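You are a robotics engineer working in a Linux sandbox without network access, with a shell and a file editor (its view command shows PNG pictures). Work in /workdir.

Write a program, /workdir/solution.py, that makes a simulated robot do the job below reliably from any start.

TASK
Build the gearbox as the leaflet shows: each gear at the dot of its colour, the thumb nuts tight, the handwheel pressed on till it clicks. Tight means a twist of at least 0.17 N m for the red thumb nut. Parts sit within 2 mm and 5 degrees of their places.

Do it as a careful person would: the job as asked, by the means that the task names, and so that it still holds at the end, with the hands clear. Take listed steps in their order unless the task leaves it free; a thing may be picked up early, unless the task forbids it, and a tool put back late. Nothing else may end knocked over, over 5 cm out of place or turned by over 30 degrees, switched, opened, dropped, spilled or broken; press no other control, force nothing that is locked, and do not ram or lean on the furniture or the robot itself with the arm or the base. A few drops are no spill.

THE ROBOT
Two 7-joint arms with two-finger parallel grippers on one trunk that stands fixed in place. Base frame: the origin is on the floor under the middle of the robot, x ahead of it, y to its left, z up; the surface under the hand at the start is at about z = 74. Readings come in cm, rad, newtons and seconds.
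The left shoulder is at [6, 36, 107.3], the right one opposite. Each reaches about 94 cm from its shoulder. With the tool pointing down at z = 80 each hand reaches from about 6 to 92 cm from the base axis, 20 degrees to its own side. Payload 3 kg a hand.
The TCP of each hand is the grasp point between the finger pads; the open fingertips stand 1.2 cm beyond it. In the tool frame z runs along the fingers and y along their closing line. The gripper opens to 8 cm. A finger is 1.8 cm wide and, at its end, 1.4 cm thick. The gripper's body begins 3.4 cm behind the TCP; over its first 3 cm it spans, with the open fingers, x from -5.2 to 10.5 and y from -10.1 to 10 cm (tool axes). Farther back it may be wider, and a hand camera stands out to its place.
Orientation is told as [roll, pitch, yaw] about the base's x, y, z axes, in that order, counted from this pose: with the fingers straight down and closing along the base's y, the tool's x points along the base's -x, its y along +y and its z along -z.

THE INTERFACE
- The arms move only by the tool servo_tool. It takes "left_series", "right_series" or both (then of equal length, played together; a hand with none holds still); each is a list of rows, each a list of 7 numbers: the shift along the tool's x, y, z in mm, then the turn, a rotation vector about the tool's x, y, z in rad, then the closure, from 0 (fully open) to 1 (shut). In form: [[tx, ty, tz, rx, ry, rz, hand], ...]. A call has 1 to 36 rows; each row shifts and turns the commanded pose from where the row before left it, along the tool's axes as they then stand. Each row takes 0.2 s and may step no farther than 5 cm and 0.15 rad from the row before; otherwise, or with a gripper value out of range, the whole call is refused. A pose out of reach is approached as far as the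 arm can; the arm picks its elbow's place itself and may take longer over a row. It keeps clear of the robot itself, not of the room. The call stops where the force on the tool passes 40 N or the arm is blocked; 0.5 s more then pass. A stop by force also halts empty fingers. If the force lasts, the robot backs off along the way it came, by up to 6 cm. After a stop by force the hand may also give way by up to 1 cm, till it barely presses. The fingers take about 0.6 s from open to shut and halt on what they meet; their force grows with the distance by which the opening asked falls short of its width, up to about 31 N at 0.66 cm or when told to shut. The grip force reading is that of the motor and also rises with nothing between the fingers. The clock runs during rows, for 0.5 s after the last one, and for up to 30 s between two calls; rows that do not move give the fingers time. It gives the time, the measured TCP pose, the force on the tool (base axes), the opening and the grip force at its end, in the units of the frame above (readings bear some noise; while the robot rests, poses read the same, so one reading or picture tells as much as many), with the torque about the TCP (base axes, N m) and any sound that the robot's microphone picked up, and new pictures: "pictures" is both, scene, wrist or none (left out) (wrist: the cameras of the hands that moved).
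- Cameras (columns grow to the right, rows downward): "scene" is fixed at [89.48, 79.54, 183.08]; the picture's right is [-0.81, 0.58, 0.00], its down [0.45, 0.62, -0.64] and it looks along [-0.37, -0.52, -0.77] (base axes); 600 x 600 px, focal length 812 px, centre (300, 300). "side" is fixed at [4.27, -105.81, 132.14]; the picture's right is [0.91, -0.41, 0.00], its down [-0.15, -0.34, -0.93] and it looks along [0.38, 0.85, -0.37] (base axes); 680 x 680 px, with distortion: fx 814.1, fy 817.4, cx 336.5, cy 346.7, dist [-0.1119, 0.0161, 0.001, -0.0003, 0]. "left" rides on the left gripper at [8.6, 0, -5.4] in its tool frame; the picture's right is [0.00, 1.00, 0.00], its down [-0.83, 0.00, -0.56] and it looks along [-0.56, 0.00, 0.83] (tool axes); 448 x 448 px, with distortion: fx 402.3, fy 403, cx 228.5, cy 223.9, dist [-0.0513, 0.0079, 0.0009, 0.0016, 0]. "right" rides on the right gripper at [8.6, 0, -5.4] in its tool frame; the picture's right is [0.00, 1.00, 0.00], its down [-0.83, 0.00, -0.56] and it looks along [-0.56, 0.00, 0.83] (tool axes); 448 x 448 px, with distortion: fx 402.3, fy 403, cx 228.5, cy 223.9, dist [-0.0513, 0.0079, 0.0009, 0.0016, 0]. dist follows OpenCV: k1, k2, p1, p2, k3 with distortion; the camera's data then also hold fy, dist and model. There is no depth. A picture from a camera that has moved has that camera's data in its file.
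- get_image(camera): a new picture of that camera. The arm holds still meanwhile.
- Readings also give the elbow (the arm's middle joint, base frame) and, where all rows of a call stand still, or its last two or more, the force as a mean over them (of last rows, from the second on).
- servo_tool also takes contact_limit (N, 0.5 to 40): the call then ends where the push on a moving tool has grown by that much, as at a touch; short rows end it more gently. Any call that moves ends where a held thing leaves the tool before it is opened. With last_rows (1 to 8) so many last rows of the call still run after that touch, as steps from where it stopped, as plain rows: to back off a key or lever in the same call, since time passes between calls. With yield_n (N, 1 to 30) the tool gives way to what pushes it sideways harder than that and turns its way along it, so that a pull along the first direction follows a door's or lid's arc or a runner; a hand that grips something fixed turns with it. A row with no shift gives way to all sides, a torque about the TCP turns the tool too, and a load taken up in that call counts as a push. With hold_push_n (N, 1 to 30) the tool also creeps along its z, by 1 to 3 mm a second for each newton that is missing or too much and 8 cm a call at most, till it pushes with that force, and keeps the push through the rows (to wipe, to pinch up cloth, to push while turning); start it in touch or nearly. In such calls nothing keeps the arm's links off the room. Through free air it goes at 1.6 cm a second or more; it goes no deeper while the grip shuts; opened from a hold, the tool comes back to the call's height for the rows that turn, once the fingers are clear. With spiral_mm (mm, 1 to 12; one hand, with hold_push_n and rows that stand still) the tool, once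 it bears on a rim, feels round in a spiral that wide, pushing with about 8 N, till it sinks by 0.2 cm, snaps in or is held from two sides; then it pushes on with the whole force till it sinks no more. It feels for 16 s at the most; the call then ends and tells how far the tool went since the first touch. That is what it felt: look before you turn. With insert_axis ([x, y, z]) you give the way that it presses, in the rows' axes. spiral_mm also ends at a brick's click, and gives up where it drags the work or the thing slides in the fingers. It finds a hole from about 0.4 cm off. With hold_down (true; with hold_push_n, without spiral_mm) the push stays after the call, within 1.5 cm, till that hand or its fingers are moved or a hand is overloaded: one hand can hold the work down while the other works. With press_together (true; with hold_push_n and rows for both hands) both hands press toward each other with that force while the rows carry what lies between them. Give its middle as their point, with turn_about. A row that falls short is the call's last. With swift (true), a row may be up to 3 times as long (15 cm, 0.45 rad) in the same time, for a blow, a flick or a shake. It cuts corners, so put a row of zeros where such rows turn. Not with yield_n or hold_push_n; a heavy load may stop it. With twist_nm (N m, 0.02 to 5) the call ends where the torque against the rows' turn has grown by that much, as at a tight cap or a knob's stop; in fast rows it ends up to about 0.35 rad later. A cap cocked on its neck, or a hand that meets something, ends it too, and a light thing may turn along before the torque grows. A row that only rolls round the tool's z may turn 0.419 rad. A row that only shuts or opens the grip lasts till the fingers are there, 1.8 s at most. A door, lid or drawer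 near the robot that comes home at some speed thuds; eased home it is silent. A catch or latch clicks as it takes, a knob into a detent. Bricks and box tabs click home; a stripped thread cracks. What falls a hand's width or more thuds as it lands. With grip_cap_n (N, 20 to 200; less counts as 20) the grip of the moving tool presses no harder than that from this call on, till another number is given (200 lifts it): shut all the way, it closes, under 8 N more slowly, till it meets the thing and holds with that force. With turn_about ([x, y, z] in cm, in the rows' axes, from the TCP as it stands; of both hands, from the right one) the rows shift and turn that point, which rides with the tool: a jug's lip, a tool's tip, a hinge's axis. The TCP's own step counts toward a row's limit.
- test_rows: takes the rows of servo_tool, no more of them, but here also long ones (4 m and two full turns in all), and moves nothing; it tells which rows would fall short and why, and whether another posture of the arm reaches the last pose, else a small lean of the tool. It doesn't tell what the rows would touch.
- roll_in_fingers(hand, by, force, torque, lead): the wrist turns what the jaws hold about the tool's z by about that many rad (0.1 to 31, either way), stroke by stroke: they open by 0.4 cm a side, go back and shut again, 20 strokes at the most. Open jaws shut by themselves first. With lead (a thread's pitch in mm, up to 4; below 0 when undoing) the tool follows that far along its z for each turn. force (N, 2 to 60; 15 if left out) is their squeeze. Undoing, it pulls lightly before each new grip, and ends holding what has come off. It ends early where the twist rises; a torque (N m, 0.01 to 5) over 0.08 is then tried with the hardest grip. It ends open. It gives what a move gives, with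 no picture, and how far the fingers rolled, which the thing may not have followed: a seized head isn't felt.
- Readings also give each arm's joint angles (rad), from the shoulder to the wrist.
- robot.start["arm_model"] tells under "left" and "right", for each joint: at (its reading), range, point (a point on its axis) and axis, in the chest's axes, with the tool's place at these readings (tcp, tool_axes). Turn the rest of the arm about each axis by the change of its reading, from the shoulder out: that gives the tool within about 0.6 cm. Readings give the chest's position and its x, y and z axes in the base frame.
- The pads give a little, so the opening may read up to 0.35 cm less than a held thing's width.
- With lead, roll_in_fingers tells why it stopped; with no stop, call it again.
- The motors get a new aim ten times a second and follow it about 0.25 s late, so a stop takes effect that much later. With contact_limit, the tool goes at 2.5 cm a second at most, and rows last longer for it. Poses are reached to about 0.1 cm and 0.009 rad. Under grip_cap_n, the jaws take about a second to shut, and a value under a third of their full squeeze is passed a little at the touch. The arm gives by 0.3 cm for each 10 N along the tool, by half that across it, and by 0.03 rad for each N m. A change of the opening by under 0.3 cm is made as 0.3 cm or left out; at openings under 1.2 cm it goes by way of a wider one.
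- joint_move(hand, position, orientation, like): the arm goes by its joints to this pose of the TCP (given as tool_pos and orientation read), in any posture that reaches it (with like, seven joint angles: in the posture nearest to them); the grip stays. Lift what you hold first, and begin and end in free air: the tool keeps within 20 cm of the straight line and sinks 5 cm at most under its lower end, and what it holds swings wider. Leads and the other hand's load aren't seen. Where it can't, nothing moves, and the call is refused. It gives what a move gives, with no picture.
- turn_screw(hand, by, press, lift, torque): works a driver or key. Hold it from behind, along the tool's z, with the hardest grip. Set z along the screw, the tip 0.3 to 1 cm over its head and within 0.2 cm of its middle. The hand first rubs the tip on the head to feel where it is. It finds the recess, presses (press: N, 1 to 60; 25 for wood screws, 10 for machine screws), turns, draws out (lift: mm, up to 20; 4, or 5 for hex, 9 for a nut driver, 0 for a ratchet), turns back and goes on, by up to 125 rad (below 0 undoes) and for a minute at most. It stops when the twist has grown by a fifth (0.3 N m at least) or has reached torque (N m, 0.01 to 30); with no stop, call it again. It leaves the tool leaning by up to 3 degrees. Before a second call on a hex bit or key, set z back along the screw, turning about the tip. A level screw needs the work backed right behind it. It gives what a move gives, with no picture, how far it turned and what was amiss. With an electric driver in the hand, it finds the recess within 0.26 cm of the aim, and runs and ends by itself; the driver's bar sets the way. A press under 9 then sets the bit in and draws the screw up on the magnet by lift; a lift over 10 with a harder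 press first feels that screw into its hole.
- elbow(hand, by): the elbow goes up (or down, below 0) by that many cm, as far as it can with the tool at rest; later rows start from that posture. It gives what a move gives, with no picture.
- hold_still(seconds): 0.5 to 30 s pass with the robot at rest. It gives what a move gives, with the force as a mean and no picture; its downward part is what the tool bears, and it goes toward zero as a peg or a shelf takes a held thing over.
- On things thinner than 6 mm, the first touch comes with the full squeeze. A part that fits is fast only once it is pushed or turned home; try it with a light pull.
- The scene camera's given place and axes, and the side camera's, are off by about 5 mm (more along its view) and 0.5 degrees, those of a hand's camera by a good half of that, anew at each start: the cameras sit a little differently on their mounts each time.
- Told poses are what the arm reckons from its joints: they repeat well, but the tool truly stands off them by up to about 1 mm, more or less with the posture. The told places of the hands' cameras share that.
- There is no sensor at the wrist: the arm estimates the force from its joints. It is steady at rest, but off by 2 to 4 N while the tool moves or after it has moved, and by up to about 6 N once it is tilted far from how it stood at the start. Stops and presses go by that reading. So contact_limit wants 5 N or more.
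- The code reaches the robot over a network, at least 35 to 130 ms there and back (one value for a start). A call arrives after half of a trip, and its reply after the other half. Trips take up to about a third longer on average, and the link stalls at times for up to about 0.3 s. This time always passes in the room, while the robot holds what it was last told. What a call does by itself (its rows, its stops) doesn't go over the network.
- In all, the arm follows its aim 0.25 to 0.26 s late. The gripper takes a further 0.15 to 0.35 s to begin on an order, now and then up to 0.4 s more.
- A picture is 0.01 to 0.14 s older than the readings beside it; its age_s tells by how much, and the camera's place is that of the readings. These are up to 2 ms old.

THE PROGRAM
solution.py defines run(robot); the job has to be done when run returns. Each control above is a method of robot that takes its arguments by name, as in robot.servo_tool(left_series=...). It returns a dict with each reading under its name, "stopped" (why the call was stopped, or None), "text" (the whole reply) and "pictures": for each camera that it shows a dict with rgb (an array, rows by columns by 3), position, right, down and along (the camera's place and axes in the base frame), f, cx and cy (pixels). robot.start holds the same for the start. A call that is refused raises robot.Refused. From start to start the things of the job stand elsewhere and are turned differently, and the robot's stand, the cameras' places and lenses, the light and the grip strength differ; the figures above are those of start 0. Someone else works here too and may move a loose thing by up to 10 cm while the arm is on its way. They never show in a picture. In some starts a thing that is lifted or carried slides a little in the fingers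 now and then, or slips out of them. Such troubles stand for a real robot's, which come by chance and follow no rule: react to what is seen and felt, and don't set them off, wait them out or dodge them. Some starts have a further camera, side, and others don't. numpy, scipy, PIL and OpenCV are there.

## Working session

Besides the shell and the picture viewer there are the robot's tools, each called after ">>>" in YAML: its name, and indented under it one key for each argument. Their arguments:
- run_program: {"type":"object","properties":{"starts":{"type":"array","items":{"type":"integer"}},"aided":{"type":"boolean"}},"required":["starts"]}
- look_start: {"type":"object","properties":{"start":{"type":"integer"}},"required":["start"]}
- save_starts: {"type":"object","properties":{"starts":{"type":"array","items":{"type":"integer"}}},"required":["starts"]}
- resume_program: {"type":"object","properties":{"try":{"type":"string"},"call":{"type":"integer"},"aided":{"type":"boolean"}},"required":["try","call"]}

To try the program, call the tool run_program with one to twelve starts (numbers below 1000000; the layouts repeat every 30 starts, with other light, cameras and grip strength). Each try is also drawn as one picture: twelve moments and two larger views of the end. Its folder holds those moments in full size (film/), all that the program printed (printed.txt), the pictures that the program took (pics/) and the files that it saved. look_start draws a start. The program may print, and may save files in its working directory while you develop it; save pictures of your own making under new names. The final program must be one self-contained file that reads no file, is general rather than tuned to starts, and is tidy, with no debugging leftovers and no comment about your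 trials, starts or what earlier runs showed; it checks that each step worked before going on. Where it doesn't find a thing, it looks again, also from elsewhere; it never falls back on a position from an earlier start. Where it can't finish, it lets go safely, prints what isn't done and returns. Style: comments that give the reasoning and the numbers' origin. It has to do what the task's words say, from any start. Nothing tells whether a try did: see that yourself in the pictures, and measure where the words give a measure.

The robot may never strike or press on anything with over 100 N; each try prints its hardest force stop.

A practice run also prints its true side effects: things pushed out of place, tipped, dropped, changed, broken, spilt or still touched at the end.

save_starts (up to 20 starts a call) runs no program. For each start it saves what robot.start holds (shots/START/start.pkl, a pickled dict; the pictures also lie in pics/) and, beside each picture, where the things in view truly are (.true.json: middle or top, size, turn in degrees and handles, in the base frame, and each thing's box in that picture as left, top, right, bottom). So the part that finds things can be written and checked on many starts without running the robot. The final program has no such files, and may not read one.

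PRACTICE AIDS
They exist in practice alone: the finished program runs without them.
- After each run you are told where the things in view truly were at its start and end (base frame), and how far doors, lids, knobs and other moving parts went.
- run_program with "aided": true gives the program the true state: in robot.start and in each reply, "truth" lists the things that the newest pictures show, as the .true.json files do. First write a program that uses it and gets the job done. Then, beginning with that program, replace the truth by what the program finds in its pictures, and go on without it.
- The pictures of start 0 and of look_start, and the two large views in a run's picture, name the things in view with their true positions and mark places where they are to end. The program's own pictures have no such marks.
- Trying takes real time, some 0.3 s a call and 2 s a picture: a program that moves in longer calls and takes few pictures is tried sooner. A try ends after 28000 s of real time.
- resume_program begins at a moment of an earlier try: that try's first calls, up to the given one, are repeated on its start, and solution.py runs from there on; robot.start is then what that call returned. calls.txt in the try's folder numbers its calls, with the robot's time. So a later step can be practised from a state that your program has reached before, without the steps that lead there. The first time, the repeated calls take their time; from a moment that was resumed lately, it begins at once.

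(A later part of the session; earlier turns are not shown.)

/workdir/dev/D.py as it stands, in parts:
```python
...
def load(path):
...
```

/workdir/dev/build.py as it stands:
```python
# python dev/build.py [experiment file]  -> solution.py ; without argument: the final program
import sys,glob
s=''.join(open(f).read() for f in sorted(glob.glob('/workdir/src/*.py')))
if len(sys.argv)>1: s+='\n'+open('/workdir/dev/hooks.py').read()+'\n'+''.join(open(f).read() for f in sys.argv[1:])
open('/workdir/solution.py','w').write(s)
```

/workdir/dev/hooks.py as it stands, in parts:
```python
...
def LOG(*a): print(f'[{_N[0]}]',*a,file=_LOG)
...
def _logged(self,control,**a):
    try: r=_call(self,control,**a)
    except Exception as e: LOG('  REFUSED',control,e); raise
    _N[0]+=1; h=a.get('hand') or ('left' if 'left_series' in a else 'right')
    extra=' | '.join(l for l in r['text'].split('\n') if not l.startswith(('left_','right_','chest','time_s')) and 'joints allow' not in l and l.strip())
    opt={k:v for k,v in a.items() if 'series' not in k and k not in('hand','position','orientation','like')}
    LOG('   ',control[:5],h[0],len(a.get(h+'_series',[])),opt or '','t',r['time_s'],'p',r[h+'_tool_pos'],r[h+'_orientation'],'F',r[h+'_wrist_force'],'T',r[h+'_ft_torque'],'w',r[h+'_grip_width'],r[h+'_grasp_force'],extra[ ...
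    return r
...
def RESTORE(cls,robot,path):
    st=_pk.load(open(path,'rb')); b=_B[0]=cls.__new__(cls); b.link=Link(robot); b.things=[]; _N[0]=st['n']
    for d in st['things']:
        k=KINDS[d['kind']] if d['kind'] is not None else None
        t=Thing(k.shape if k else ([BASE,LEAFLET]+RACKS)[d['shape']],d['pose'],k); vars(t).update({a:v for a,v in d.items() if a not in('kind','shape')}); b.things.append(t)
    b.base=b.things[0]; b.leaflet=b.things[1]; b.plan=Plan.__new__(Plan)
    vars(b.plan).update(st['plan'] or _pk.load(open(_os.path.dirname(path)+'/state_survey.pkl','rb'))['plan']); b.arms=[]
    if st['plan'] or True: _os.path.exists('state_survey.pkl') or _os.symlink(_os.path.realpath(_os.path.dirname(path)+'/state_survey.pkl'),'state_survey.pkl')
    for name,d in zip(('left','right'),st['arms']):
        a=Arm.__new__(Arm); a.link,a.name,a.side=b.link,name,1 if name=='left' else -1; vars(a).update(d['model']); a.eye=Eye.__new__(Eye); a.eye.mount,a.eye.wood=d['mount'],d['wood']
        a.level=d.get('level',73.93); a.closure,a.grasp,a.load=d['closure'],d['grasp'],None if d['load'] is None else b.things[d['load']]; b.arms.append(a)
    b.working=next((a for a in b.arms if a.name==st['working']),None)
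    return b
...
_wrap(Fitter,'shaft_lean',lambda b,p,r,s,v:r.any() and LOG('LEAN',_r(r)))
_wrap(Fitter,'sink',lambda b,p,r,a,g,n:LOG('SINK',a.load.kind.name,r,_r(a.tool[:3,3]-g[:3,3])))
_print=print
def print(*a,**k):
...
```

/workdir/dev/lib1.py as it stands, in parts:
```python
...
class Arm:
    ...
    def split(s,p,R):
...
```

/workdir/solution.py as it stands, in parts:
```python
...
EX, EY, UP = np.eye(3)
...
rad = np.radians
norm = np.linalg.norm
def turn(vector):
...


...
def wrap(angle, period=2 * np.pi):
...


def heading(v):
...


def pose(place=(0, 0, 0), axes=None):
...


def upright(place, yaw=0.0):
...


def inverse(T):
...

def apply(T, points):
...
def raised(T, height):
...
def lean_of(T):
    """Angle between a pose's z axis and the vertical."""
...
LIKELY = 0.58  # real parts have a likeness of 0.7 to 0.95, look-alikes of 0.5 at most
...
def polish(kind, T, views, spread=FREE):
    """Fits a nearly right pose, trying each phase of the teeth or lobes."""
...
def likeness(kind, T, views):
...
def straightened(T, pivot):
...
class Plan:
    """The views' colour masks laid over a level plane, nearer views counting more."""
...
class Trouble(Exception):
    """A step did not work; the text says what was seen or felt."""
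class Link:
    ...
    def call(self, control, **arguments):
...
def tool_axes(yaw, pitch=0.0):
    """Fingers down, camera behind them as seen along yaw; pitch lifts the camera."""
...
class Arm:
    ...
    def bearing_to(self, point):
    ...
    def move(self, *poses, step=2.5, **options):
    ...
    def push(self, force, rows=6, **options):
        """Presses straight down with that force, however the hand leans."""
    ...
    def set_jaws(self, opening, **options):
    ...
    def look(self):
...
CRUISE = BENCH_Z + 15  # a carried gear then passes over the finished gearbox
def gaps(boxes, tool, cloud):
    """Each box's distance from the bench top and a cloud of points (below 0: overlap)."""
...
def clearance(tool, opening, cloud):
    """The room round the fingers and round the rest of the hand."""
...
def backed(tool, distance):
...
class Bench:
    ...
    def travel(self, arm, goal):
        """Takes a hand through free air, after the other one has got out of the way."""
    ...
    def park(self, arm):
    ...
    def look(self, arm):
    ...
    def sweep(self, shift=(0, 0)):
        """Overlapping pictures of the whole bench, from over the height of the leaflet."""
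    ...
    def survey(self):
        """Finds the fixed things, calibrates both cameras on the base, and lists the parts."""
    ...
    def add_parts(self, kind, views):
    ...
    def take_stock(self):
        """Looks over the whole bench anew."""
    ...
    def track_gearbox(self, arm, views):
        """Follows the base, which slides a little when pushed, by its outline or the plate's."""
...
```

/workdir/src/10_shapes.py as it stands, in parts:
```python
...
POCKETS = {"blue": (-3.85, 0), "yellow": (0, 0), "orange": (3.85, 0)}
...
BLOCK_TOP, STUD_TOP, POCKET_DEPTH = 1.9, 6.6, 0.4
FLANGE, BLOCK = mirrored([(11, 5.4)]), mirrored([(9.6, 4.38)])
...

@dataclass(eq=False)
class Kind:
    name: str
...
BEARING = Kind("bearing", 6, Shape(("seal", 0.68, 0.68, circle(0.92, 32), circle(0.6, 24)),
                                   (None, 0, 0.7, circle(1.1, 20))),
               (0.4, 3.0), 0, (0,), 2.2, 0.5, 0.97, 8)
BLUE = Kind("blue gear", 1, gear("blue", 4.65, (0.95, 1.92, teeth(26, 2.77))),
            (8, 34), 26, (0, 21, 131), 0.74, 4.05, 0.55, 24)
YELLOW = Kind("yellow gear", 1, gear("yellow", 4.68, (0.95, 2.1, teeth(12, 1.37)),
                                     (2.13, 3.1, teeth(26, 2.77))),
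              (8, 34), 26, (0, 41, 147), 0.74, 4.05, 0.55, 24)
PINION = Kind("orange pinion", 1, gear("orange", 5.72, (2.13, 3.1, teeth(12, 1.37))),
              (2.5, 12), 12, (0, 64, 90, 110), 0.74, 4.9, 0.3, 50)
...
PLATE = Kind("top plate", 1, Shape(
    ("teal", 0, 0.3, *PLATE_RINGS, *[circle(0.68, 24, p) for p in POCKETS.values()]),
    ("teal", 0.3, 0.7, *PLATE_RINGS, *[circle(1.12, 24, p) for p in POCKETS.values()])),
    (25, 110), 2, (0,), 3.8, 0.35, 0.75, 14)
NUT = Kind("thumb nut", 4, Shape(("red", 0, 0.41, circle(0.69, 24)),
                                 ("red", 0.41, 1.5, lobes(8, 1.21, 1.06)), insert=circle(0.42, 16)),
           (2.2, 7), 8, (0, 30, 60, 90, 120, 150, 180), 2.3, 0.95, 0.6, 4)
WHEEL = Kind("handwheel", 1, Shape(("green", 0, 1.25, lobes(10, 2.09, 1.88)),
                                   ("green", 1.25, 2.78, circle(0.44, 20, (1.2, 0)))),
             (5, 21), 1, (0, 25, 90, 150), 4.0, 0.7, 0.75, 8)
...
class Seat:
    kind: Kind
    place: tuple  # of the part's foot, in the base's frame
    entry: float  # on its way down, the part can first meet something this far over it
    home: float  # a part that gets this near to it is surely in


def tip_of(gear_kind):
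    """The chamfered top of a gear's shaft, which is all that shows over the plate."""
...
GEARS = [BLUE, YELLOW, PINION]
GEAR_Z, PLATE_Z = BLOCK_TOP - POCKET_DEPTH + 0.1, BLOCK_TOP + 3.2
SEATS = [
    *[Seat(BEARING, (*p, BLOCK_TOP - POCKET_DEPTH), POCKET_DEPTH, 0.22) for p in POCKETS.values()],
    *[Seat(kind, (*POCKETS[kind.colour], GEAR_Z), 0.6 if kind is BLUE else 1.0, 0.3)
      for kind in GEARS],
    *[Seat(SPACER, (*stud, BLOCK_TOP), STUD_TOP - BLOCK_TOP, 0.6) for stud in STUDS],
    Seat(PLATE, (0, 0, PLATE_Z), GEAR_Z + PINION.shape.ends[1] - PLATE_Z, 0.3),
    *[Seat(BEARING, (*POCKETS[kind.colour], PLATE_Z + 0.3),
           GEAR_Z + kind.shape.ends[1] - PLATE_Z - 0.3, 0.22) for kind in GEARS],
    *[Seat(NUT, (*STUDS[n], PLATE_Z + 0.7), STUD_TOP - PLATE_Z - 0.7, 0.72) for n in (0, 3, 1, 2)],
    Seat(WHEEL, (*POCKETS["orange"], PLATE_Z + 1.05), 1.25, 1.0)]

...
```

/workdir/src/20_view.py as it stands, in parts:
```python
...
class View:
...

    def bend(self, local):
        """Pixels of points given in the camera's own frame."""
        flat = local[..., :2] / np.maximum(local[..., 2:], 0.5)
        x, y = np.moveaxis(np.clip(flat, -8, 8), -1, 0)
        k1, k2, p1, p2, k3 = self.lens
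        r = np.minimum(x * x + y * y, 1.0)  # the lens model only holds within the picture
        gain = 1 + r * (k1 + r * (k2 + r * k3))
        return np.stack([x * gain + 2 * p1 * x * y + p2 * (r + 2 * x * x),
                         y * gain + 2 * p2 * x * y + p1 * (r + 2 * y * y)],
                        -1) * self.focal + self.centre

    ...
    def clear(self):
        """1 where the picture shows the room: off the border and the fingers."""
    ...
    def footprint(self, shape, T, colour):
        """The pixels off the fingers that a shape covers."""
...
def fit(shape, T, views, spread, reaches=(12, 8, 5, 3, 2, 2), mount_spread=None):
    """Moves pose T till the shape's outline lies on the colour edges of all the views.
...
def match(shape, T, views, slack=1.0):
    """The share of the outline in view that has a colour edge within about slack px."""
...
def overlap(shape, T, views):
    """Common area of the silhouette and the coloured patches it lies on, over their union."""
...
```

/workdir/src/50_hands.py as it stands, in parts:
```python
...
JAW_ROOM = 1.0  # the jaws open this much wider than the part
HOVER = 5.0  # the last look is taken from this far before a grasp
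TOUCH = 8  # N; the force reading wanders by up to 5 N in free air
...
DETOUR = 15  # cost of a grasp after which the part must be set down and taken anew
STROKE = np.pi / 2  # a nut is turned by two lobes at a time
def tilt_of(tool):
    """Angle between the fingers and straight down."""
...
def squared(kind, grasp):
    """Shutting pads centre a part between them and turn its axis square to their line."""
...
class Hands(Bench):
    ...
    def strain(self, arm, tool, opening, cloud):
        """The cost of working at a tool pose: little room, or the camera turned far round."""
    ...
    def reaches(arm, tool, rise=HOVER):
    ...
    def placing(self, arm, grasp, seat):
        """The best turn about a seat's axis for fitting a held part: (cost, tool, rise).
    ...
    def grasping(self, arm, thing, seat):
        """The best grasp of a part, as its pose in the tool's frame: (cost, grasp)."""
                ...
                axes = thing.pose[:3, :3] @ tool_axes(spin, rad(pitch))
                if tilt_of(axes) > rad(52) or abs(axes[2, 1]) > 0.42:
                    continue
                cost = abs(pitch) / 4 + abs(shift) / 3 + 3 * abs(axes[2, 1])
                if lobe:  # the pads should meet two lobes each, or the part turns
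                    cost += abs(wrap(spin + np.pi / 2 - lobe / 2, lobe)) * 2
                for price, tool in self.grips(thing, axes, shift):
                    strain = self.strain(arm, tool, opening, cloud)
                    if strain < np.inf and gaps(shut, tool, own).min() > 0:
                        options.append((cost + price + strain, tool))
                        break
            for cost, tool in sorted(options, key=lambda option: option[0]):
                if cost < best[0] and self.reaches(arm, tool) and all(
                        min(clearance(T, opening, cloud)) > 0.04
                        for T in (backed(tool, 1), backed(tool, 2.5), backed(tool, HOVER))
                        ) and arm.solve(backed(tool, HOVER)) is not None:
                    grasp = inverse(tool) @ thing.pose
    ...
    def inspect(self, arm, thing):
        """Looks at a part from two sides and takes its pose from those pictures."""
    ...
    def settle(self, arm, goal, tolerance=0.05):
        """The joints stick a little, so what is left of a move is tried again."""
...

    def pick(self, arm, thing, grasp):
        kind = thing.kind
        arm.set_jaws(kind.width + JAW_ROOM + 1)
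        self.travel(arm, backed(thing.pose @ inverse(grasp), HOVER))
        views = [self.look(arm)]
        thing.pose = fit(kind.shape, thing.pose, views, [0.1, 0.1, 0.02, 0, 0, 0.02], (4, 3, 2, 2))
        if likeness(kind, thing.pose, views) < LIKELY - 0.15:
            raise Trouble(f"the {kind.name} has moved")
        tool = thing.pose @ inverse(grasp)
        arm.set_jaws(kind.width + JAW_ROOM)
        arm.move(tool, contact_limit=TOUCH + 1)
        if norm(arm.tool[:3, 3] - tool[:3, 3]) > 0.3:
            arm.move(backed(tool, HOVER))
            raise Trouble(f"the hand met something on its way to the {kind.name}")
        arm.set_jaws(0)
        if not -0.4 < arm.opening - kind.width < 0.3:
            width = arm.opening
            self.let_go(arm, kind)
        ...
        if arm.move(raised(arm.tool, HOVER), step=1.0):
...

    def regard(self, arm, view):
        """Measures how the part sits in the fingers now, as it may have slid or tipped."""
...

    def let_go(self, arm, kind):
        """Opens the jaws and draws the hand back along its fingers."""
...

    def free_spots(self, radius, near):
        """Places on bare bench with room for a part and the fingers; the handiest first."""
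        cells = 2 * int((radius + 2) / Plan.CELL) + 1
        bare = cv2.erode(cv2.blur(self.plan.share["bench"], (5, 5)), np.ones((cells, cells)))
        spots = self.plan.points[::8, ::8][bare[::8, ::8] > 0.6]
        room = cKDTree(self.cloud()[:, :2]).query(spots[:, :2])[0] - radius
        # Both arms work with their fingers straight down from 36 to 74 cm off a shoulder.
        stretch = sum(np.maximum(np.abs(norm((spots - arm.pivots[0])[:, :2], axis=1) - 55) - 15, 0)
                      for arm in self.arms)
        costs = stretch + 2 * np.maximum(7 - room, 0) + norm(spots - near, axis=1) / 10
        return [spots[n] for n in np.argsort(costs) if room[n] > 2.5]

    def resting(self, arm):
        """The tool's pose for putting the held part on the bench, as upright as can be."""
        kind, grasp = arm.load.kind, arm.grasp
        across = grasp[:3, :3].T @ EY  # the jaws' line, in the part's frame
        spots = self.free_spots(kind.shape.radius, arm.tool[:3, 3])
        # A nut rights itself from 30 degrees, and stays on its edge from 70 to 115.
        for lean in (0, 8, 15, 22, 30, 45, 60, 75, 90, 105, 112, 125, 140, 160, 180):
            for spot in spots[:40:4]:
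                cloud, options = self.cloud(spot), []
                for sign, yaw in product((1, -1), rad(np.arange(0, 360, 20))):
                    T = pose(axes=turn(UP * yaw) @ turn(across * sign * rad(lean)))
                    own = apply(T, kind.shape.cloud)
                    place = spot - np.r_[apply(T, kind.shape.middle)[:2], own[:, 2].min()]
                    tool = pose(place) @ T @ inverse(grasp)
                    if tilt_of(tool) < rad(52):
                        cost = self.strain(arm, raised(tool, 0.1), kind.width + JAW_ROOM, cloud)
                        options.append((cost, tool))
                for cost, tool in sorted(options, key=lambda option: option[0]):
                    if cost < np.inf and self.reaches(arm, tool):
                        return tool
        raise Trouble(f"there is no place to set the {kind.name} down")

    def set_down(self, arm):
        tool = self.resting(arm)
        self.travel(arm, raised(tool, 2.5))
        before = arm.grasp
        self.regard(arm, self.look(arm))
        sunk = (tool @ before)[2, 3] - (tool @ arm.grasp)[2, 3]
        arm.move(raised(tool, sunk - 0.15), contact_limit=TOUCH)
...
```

View /workdir/v/a.png

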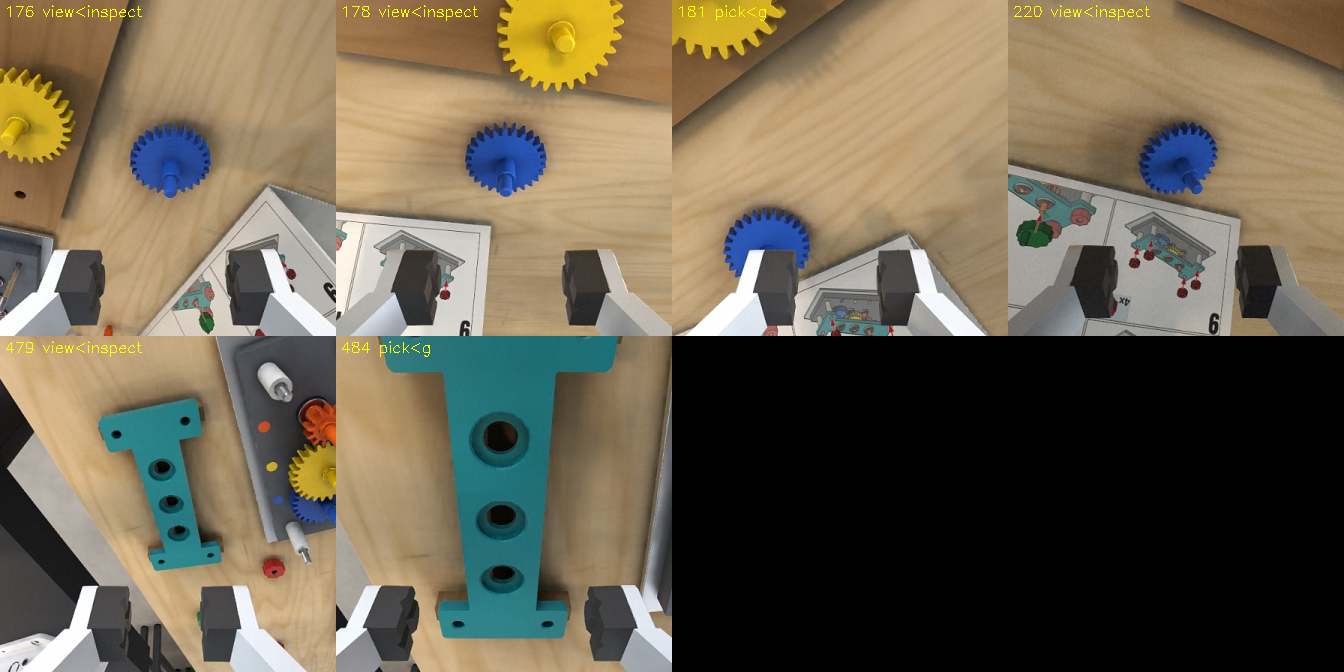

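```bash
cd /workdir && python - <<'E'
import re
def sub(path, old, new, count=1):
    s=open(path).read(); assert s.count(old)>=1, (path, old); open(path,'w').write(s.replace(old,new) if count==0 else s.replace(old,new,count))
sub('src/10_shapes.py','0.74, 4.05, 0.55, 24)','0.74, 4.15, 0.6, 24)',0)
sub('src/20_view.py','''    def bend(self, local):''','''    def past(self, shape, T):
        """The same picture less what a thing in the foreground hides."""
        view, hidden = copy(self), self.footprint(shape, T, next(iter(shape.prisms)))
        view.clear = self.clear * (cv2.dilate(hidden.astype(np.uint8), np.ones((9, 9))) == 0)
        return view

    def bend(self, local):''')
sub('src/50_hands.py','''                    if strain < np.inf and gaps(shut, tool, own).min() > 0:''','''                    if strain < np.inf and gaps(shut, backed(tool, -0.2), own).min() > 0:''')
s=open('src/50_hands.py').read()
a=s.index('    def pick(self'); b=s.index('    def regard(')
s=s[:a]+'''    def grip(self, arm, thing, grasp):
        """Takes a last look from just before the part, moves round it and shuts the jaws."""
        kind = thing.kind
        arm.set_jaws(kind.width + JAW_ROOM + 1)
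        self.travel(arm, backed(thing.pose @ inverse(grasp), HOVER))
        views = [self.look(arm)]
        thing.pose = fit(kind.shape, thing.pose, views, [0.1, 0.1, 0.02, 0, 0, 0.02], (4, 3, 2, 2))
        if likeness(kind, thing.pose, views) < LIKELY - 0.15:
            raise Trouble(f"the {kind.name} has moved")
        tool = thing.pose @ inverse(grasp)
        arm.set_jaws(kind.width + JAW_ROOM)
        arm.move(tool, contact_limit=TOUCH + 1)
        if norm(arm.tool[:3, 3] - tool[:3, 3]) > 0.3:
            arm.move(backed(tool, HOVER))
            raise Trouble(f"the hand met something on its way to the {kind.name}")
        arm.set_jaws(0)
        if not -0.4 < arm.opening - kind.width < 0.25:
            width = arm.opening
            self.let_go(arm, kind)
            raise Trouble(f"the jaws shut to {width} cm, which is not the {kind.name}")
        arm.load, arm.grasp = thing, squared(kind, inverse(arm.tool) @ thing.pose)

    def pick(self, arm, thing, grasp):
        self.grip(arm, thing, grasp)
        stopped = arm.move(raised(arm.tool, HOVER), step=1.0)
        if stopped:
            raise Trouble(f"lifting the {thing.kind.name}: {stopped}")
        self.regard(arm, self.look(arm))

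'''+s[b:]
a=s.index('    def free_spots(')
s=s[:a]+'''    def free_spots(self, radius, near):
        """Places on bare bench with room for a part and the fingers; the handiest first."""
        cells = 2 * int((radius + 2) / Plan.CELL) + 1
        bare = cv2.erode(cv2.blur(self.plan.share["bench"], (5, 5)), np.ones((cells, cells)))
        spots = self.plan.points[::8, ::8][bare[::8, ::8] > 0.6]
        room = cKDTree(self.cloud()[:, :2]).query(spots[:, :2])[0] - radius
        # Both arms work with their fingers straight down from 36 to 74 cm off a shoulder.
        stretch = sum(np.maximum(np.abs(norm((spots - arm.pivots[0])[:, :2], axis=1) - 55) - 15, 0)
                      for arm in self.arms)
        costs = stretch + 2 * np.maximum(7 - room, 0) + norm(spots - near, axis=1) / 10
        chosen = []
        for spot in spots[np.argsort(costs)][room[np.argsort(costs)] > 2]:
            if all(norm(spot - other) > 3 for other in chosen) and len(chosen) < 16:
                chosen.append(spot)
        return chosen

    def resting(self, arm):
        """The tool's pose for putting the held part on the bench, as upright as can be."""
        kind, grasp = arm.load.kind, arm.grasp
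        across = grasp[:3, :3].T @ EY  # the jaws' line, in the part's frame
        spots = self.free_spots(min(kind.shape.radius, 3), arm.tool[:3, 3])
        # A nut rights itself from 30 degrees, and stays on its edge from 70 to 115.
        for lean in (0, 8, 15, 22, 30, 45, 60, 75, 90, 105, 112, 125, 140, 160, 180):
            for spot in spots:
                cloud, options = self.cloud(spot), []
                for sign, yaw in product((1, -1)[:1 + (lean > 0)], rad(np.arange(0, 360, 20))):
                    T = pose(axes=turn(UP * yaw) @ turn(across * sign * rad(lean)))
                    own = apply(T, kind.shape.cloud)
                    place = spot - np.r_[apply(T, kind.shape.middle)[:2], own[:, 2].min()]
                    tool = pose(place) @ T @ inverse(grasp)
                    if tilt_of(tool) < rad(52):
                        cost = self.strain(arm, raised(tool, 0.1), kind.width + JAW_ROOM, cloud)
                        options.append((cost, tool, own + place))
                others = cKDTree(np.r_[cloud[:, :2], [[0, 0]]])
                for cost, tool, own in sorted(options, key=lambda option: option[0]):
                    if (cost < np.inf and others.query(own[:, :2])[0].min() > 1
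                            and self.plan.share["bench"][self.plan.cells(own)].mean() > 0.85
                            and self.reaches(arm, tool)):
                        return tool
        return arm.load.pose @ inverse(grasp)  # back where it was taken from

    def set_down(self, arm):
        tool = self.resting(arm)
        self.travel(arm, raised(tool, 2.5))
        before = arm.grasp
        self.regard(arm, self.look(arm))
        sunk = (tool @ before)[2, 3] - (tool @ arm.grasp)[2, 3]
        arm.move(raised(tool, sunk - 0.15), contact_limit=TOUCH)
        self.let_go(arm, arm.load.kind)
'''
open('src/50_hands.py','w').write(s)
E
cat > src/60_job.py <<'E'

# ---------------------------------------------------------------- the job

PRESS = 29  # N; push fits take up to about 25, and a call is stopped at 40
LEAD = 1.0  # mm, the studs' thread: six turns take a nut down by 0.6 cm
TWIST = 0.25  # N m; half as much again as the task asks, since the reading is rough
TRIES = 6  # for each part


class Fitter(Hands):
    """Puts the parts into their seats, one after the other."""

    def __init__(self, robot):
        super().__init__(robot)
        self.open_seats = list(SEATS)

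    def build(self):
        self.survey()
        while self.open_seats:
            self.fill(self.open_seats[0])
            del self.open_seats[0]

    def fill(self, seat):
        for attempt in range(TRIES):
            try:
                if attempt:
                    self.empty_hands()
                    self.take_stock()
                # A bearing that two pressings have not seated lies on the rim: it is lifted off.
                arm, thing = self.fetch(seat, anew=seat.kind is BEARING and attempt % 3 == 2)
                if arm.load:
                    self.insert(arm, seat)
                self.secure(arm, thing, seat)
                self.check(arm, thing, seat)
                return
            except Trouble as trouble:
                print(f"Trying again: {trouble}.")
        raise Trouble(f"the {seat.kind.name} did not go in")

    def seat_pose(self, seat):
        return self.base.pose @ pose(seat.place)

    # ------------------------------------------------------------ getting a part

    def loose(self, kind):
        return [thing for thing in self.things if thing.kind is kind and not thing.fitted]

    def search(self, kind):
        """Looks for a missing part: closely round the gearbox, then all over from elsewhere."""
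        arm = min(self.arms, key=lambda arm: norm(arm.pivots[0] - self.base.middle))
        way = arm.bearing_to(self.base.middle)
        self.add_parts(kind, [self.view(arm, self.base.middle, way + rad(aside), rad(58), 28)
                              for aside in (-75, -30, 30, 75)])
        for shift in ((8, 9), (-7, -9), (16, 0)):
            if not self.loose(kind):
                self.add_parts(kind, self.sweep(shift))
        if not self.loose(kind):
            raise Trouble(f"no {kind.name} is to be seen")

    def choose(self, seat):
        """The part and the hand that serve a seat best. Parts on the base are in the way."""
        if not self.loose(seat.kind):
            self.search(seat.kind)
        foot = self.seat_pose(seat)[:3, 3]
        parts = self.loose(seat.kind)
        parts = [part for part in parts if np.all(np.abs(
            apply(inverse(self.base.pose), part.middle)[:2]) < FLANGE.max(0))] or parts

        def guess(pair):  # a cheap first order: how far the arm is stretched or folded
            return (pair[0] is not self.working) * 8 + sum(
                abs(norm((point - pair[0].pivots[0])[:2]) - 52) for point in (pair[1].middle, foot))

        best = (np.inf, None, None)
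        for arm, part in sorted(product(self.arms, parts), key=guess):
            best = min(best, (self.grasping(arm, part, seat)[0], arm, part), key=lambda b: b[0])
            if best[0] < 6:
                break
        if best[1] is None:
            return min(product(self.arms, parts), key=guess)
        return best[1:]

    def entered(self, thing, seat):
        """Tells if a part stands in the mouth of a seat, as when it left the fingers early."""
        off = thing.pose[:3, 3] - self.seat_pose(seat)[:3, 3]
        return norm(off[:2]) < 0.35 and off[2] < seat.entry + 0.1 and lean_of(thing.pose) < rad(12)

    def fetch(self, seat, anew):
        """Gives a hand and a part that it holds fit for the seat, or that is there already."""
        seen = set()
        for _ in range(12):
            arm, thing = self.choose(seat)
            if (arm, thing) not in seen:
                self.inspect(arm, thing)
            if self.entered(thing, seat) and not anew:
                return arm, thing
            cost, grasp = self.grasping(arm, thing, seat)
            if cost > DETOUR and (arm, thing) not in seen:  # the close look may change the choice
                seen.add((arm, thing))
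                continue
            if grasp is None:
                raise Trouble(f"there is no room to grasp the {seat.kind.name}")
            self.pick(arm, thing, grasp)
            if self.placing(arm, arm.grasp, seat)[1] is not None:
                return arm, thing
            self.set_down(arm)
            seen.clear()
        raise Trouble(f"the {seat.kind.name} can't be brought upright into a hand")

    # ------------------------------------------------------------ putting it in

    def aligned(self, arm, seat):
        """The tool's pose nearest to the present one with the held part in its seat."""
        yaw = heading(straightened(arm.tool @ arm.grasp, np.zeros(3))[:, 0])
        if seat.kind is PLATE:
            yaw -= wrap(yaw - heading(self.base.pose[:, 0]), np.pi)
        return upright(self.seat_pose(seat)[:3, 3], yaw) @ inverse(arm.grasp)

    def shaft_lean(self, seat, view):
        """How far the tip of the shaft that a bearing or the wheel goes on stands off its axis."""
        if seat.kind not in (BEARING, WHEEL) or seat.place[2] < PLATE_Z:
            return np.zeros(3)
        gear_kind = next(kind for kind in GEARS if POCKETS[kind.colour] == seat.place[:2])
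        tip, straight = tip_of(gear_kind), self.base.pose @ pose([*seat.place[:2], GEAR_Z])
        T = fit(tip, straight, [view], [0.2, 0.2, 0, 0, 0, 0], (10, 6, 4, 2, 2))
        return (T - straight)[:3, 3] * (match(tip, T, [view]) > 0.3)

    def sink(self, arm, goal, near, spirals=(2.5, 4)):
        """Lowers the part till it bears, and feels round for the hole if that is too early."""
        kind = arm.load.kind
        arm.move(raised(goal, -0.2), contact_limit=TOUCH)
        for options in ({}, *[{"spiral_mm": width} for width in spirals]):
            if arm.tool[2, 3] - goal[2, 3] > near and arm.opening > kind.width / 2:
                arm.push(10, 4, **options)
        if arm.opening < kind.width / 2:
            raise Trouble(f"the {kind.name} has slipped out of the fingers")
        return arm.tool[2, 3] - goal[2, 3] <= near

    def sight_seat(self, arm, seat, tool):
        """Brings the part over its seat and measures both. Gives the picture."""
        hover = raised(tool, self.hover(seat))
        self.travel(arm, hover)
        view = self.look(arm)
        self.regard(arm, view)
        if seat.kind is PLATE:  # it hides the whole base, so the camera has to look past it
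            cloud = self.cloud(tool[:3, 3])
            arm.move(max((hover @ pose(EY * step) for step in (6, -6)),
                         key=lambda T: (self.room(arm, T, cloud), -T[0, 3])))
            view = self.look(arm)
            arm.move(hover)
        view = view.past(seat.kind.shape, view.tool @ arm.grasp)
        self.track_gearbox(arm, [view])
        return view

    def lower(self, arm, seat):
        """One try at taking the held part down into its seat; tells if it got there."""
        kind = seat.kind
        _, tool, rise = self.placing(arm, arm.grasp, seat)
        if tool is None:
            raise Trouble(f"the {kind.name} has tipped in the fingers")
        lean = self.shaft_lean(seat, self.sight_seat(arm, seat, tool))
        goal = self.aligned(arm, seat)
        over = pose(lean) @ raised(goal, seat.entry + 0.35)
        if kind in (YELLOW, PINION):
            # Teeth that come in from the side turn the other gear into mesh; from above
            # they would land on it. They overlap at 0.75 cm, the foot still over its bearing.
            aside = pose(self.base.pose[:3, 0] * 0.55)
            arm.move(aside @ over, aside @ raised(goal, 0.75), contact_limit=TOUCH)
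            over = raised(goal, 0.75)
            arm.move(over, step=0.15)
        elif arm.move(over, contact_limit=TOUCH + 2):
            return False
        self.settle(arm, over)
        if kind is BEARING and seat.entry > POCKET_DEPTH:
            # First onto the shaft, which may lean; then with the shaft over the pocket.
            if not self.sink(arm, pose(lean) @ raised(goal, seat.entry - 0.25), 0.08, (2,)):
                return False
            arm.move(raised(goal, arm.tool[2, 3] - goal[2, 3]))
        # Bearings, nuts and the wheel stop in the mouth of their seats, too little under the
        # rim to tell; feeling round there would only drag the loose base along.
        return self.sink(arm, raised(goal, rise), seat.home,
                         () if kind in (BEARING, NUT, WHEEL) else (2.5, 4))

    def insert(self, arm, seat):
        for _ in range(3):
            if self.lower(arm, seat):
                return
            arm.move(raised(arm.tool, self.hover(seat)), step=1.0)
        raise Trouble(f"the {seat.kind.name} won't go down into its seat")

    # ------------------------------------------------------------ making it fast

    def secure(self, arm, thing, seat):
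        """Screws or presses a part home if it needs that, and leaves the hand over it."""
        if seat.kind is NUT:
            self.screw(arm, thing, seat)
        if arm.load:
            self.let_go(arm, seat.kind)
        if seat.kind in (BEARING, WHEEL):
            self.press(arm, thing, seat)

    def press(self, arm, thing, seat):
        """Pushes a bearing or the wheel home with the fingertips, astride its shaft."""
        self.track_gearbox(arm, [self.look(arm)])
        top = self.seat_pose(seat)[:3, 3] + UP * (0.7 if seat.kind is BEARING else 1.25)
        yaw = heading(-arm.tool[:, 0])
        # The wheel's pin has to stand in the gap between the fingers.
        yaws = (heading(thing.pose[:, 0]) + np.array([0, np.pi]) if seat.kind is WHEEL
                else yaw + rad(np.arange(0, 360, 15)))
        cloud = self.cloud(top, [thing])
        cloud = cloud[norm((cloud - top)[:, :2], axis=1) > 0.7]
        goals = [pose(top + UP * 1.2, tool_axes(way)) for way in yaws]
        goal = min(goals, key=lambda T: abs(wrap(heading(-T[:, 0]) - yaw)) + (
            self.strain(arm, raised(T, 0.3), 1.2, cloud) if self.reaches(arm, T) else np.inf))
        arm.set_jaws(1.2)
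        if abs(wrap(heading(-goal[:, 0]) - yaw)) > 0.3 or norm((arm.tool - goal)[:2, 3]) > 2:
            self.travel(arm, raised(goal, HOVER))
        arm.move(raised(goal, seat.entry + 0.6))
        self.settle(arm, raised(goal, seat.entry + 0.6))
        arm.move(raised(goal, -0.2), contact_limit=TOUCH)
        arm.push(PRESS, 8)
        if arm.tool[2, 3] - goal[2, 3] > 0.22:  # on the rim: the pads drag it round
            arm.push(4)
            arm.push(PRESS, 4, spiral_mm=1.5)
        arm.move(raised(goal, HOVER + 2))
        arm.set_jaws(seat.kind.width + JAW_ROOM + 1)

    def screw(self, arm, thing, seat):
        """Runs a nut down its stud till the twist has risen."""
        if not arm.load:
            grasp = self.grasping(arm, thing, seat)[1]
            if grasp is None:
                raise Trouble("there is no room to grasp the nut on its stud")
            self.grip(arm, thing, grasp)
        # The robot's own long strokes swing the hand far round; short calls keep it near.
        cloud, start = self.cloud(arm.tool[:3, 3]), arm.tool
        roomy = all(clearance(raised(start, -0.6) @ upright([0, 0, 0], spin), 0, cloud)[1] > 0.8
                    for spin in rad(np.arange(0, 360, 15)))
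        by = 25 if roomy else STROKE
        for _ in range(int(75 / by)):  # twice the thread's length
            if self.link.call("roll_in_fingers", hand=arm.name, by=by, lead=LEAD,
                              torque=TWIST)["stopped"]:
                break
        else:
            self.let_go(arm, NUT)
            raise Trouble("a nut keeps turning")
        if "torque asked for" not in self.link.readings["stopped"]:
            stopped = self.link.readings["stopped"]
            self.let_go(arm, NUT)
            raise Trouble(f"turning a nut: {stopped}")

    def check(self, arm, thing, seat):
        """Looks from two sides whether a part is in its seat, and if so books it as fitted."""
        kind, foot = seat.kind, self.seat_pose(seat)[:3, 3]
        thing.pose = upright(foot, heading(thing.pose[:, 0]))
        views = [self.look(arm)]
        way = heading(-arm.tool[:, 0])
        way -= np.sign(wrap(way - arm.bearing_to(foot))) * rad(55)
        views.append(self.view(arm, thing.middle, way, rad(52), 20 + kind.shape.radius, thing))
        self.track_gearbox(arm, views)
        there = upright(self.seat_pose(seat)[:3, 3], heading(thing.pose[:, 0]))
        spread = [0.2, 0.2, 0.3, 0.03, 0.03, 0.2]
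        T = polish(kind, fit(kind.shape, there, views, spread, (10, 6, 4)), views, spread)
        off = apply(T, kind.shape.middle) - apply(there, kind.shape.middle)
        LOG('SITS', kind.name, off, np.degrees(lean_of(T)).round(1), round(overlap(kind.shape, T, views), 2), round(match(kind.shape, T, views, 1.5), 2))
        thing.pose = T
        if not (match(kind.shape, T, views, 1.5) > 0.3 and norm(off[:2]) < 0.3
                and abs(off[2]) < 0.24 and lean_of(T) < rad(7)):
            raise Trouble(f"the {kind.name} is not in its seat")
        thing.pose, thing.fitted = self.seat_pose(seat) if kind is PLATE else there, True

    # ------------------------------------------------------------ clearing up

    def empty_hands(self):
        """Sets down what a hand still holds."""
        for arm in self.arms:
            if arm.load:
                arm.set_jaws(0)
                if arm.opening < arm.load.kind.width / 2:
                    arm.load = None
                else:
                    arm.move(raised(arm.tool, max(0.0, CRUISE - arm.tool[2, 3])), step=1.0)
                    self.set_down(arm)

    def withdraw(self):
        """Leaves the hands empty and clear of the work."""
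        for step in (self.empty_hands, lambda: self.working and self.park(self.working)):
            try:
                step()
            except (Trouble, self.link.robot.Refused) as trouble:
                print(f"While clearing up: {trouble}.")


def run(robot):
    fitter = Fitter(robot)
    try:
        fitter.build()
    except (Trouble, robot.Refused) as trouble:
        print(f"Giving up: {trouble}.")
    fitter.withdraw()
    missing = ", ".join(seat.kind.name for seat in fitter.open_seats)
    print(f"Not fitted: {missing}." if missing else "The gearbox is built.")
E
python - <<'E'
s=open('/workdir/src/10_shapes.py').read()
s=s.replace("BLOCK_TOP - POCKET_DEPTH), POCKET_DEPTH, 0.22) for p","BLOCK_TOP - POCKET_DEPTH), POCKET_DEPTH, 0.6) for p")
s=s.replace("- PLATE_Z - 0.3, 0.22) for kind","- PLATE_Z - 0.3, 0.6) for kind")
s=s.replace("STUD_TOP - PLATE_Z - 0.7, 0.72)","STUD_TOP - PLATE_Z - 0.7, 0.85)")
s=s.replace("PLATE_Z + 1.05), 1.25, 1.0)","PLATE_Z + 1.05), 1.25, 1.2)")
s=s.replace("home: float  # a part that gets this near to it is surely in","home: float  # a part that gets this near to it may be let go")
s=s.replace("@dataclass\nclass Seat","@dataclass(eq=False)\nclass Seat")
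open('/workdir/src/10_shapes.py','w').write(s)
s=open('/workdir/dev/hooks.py').read()
s=s.replace("lambda b,p,r,a,g,n:LOG('SINK'","lambda b,p,r,a,g,*n:LOG('SINK'")
s=s.replace("    b.working=next(","    b.open_seats=SEATS[int(path.split('_')[-1][:-4])+1:] if path.split('_')[-1][:-4].isdigit() else list(SEATS)\n    b.working=next(")
s=s.replace("'joints allow' not in l and l.strip())","'joints allow' not in l and 'stops so far' not in l and l.strip())")
open('/workdir/dev/hooks.py','w').write(s)
E
python dev/build.py dev/x_all.py && python -c "import ast;ast.parse(open('solution.py').read())" && python -m pyflakes solution.py 2>&1 | head
```

```text
python3.13: No module named pyflakes
```

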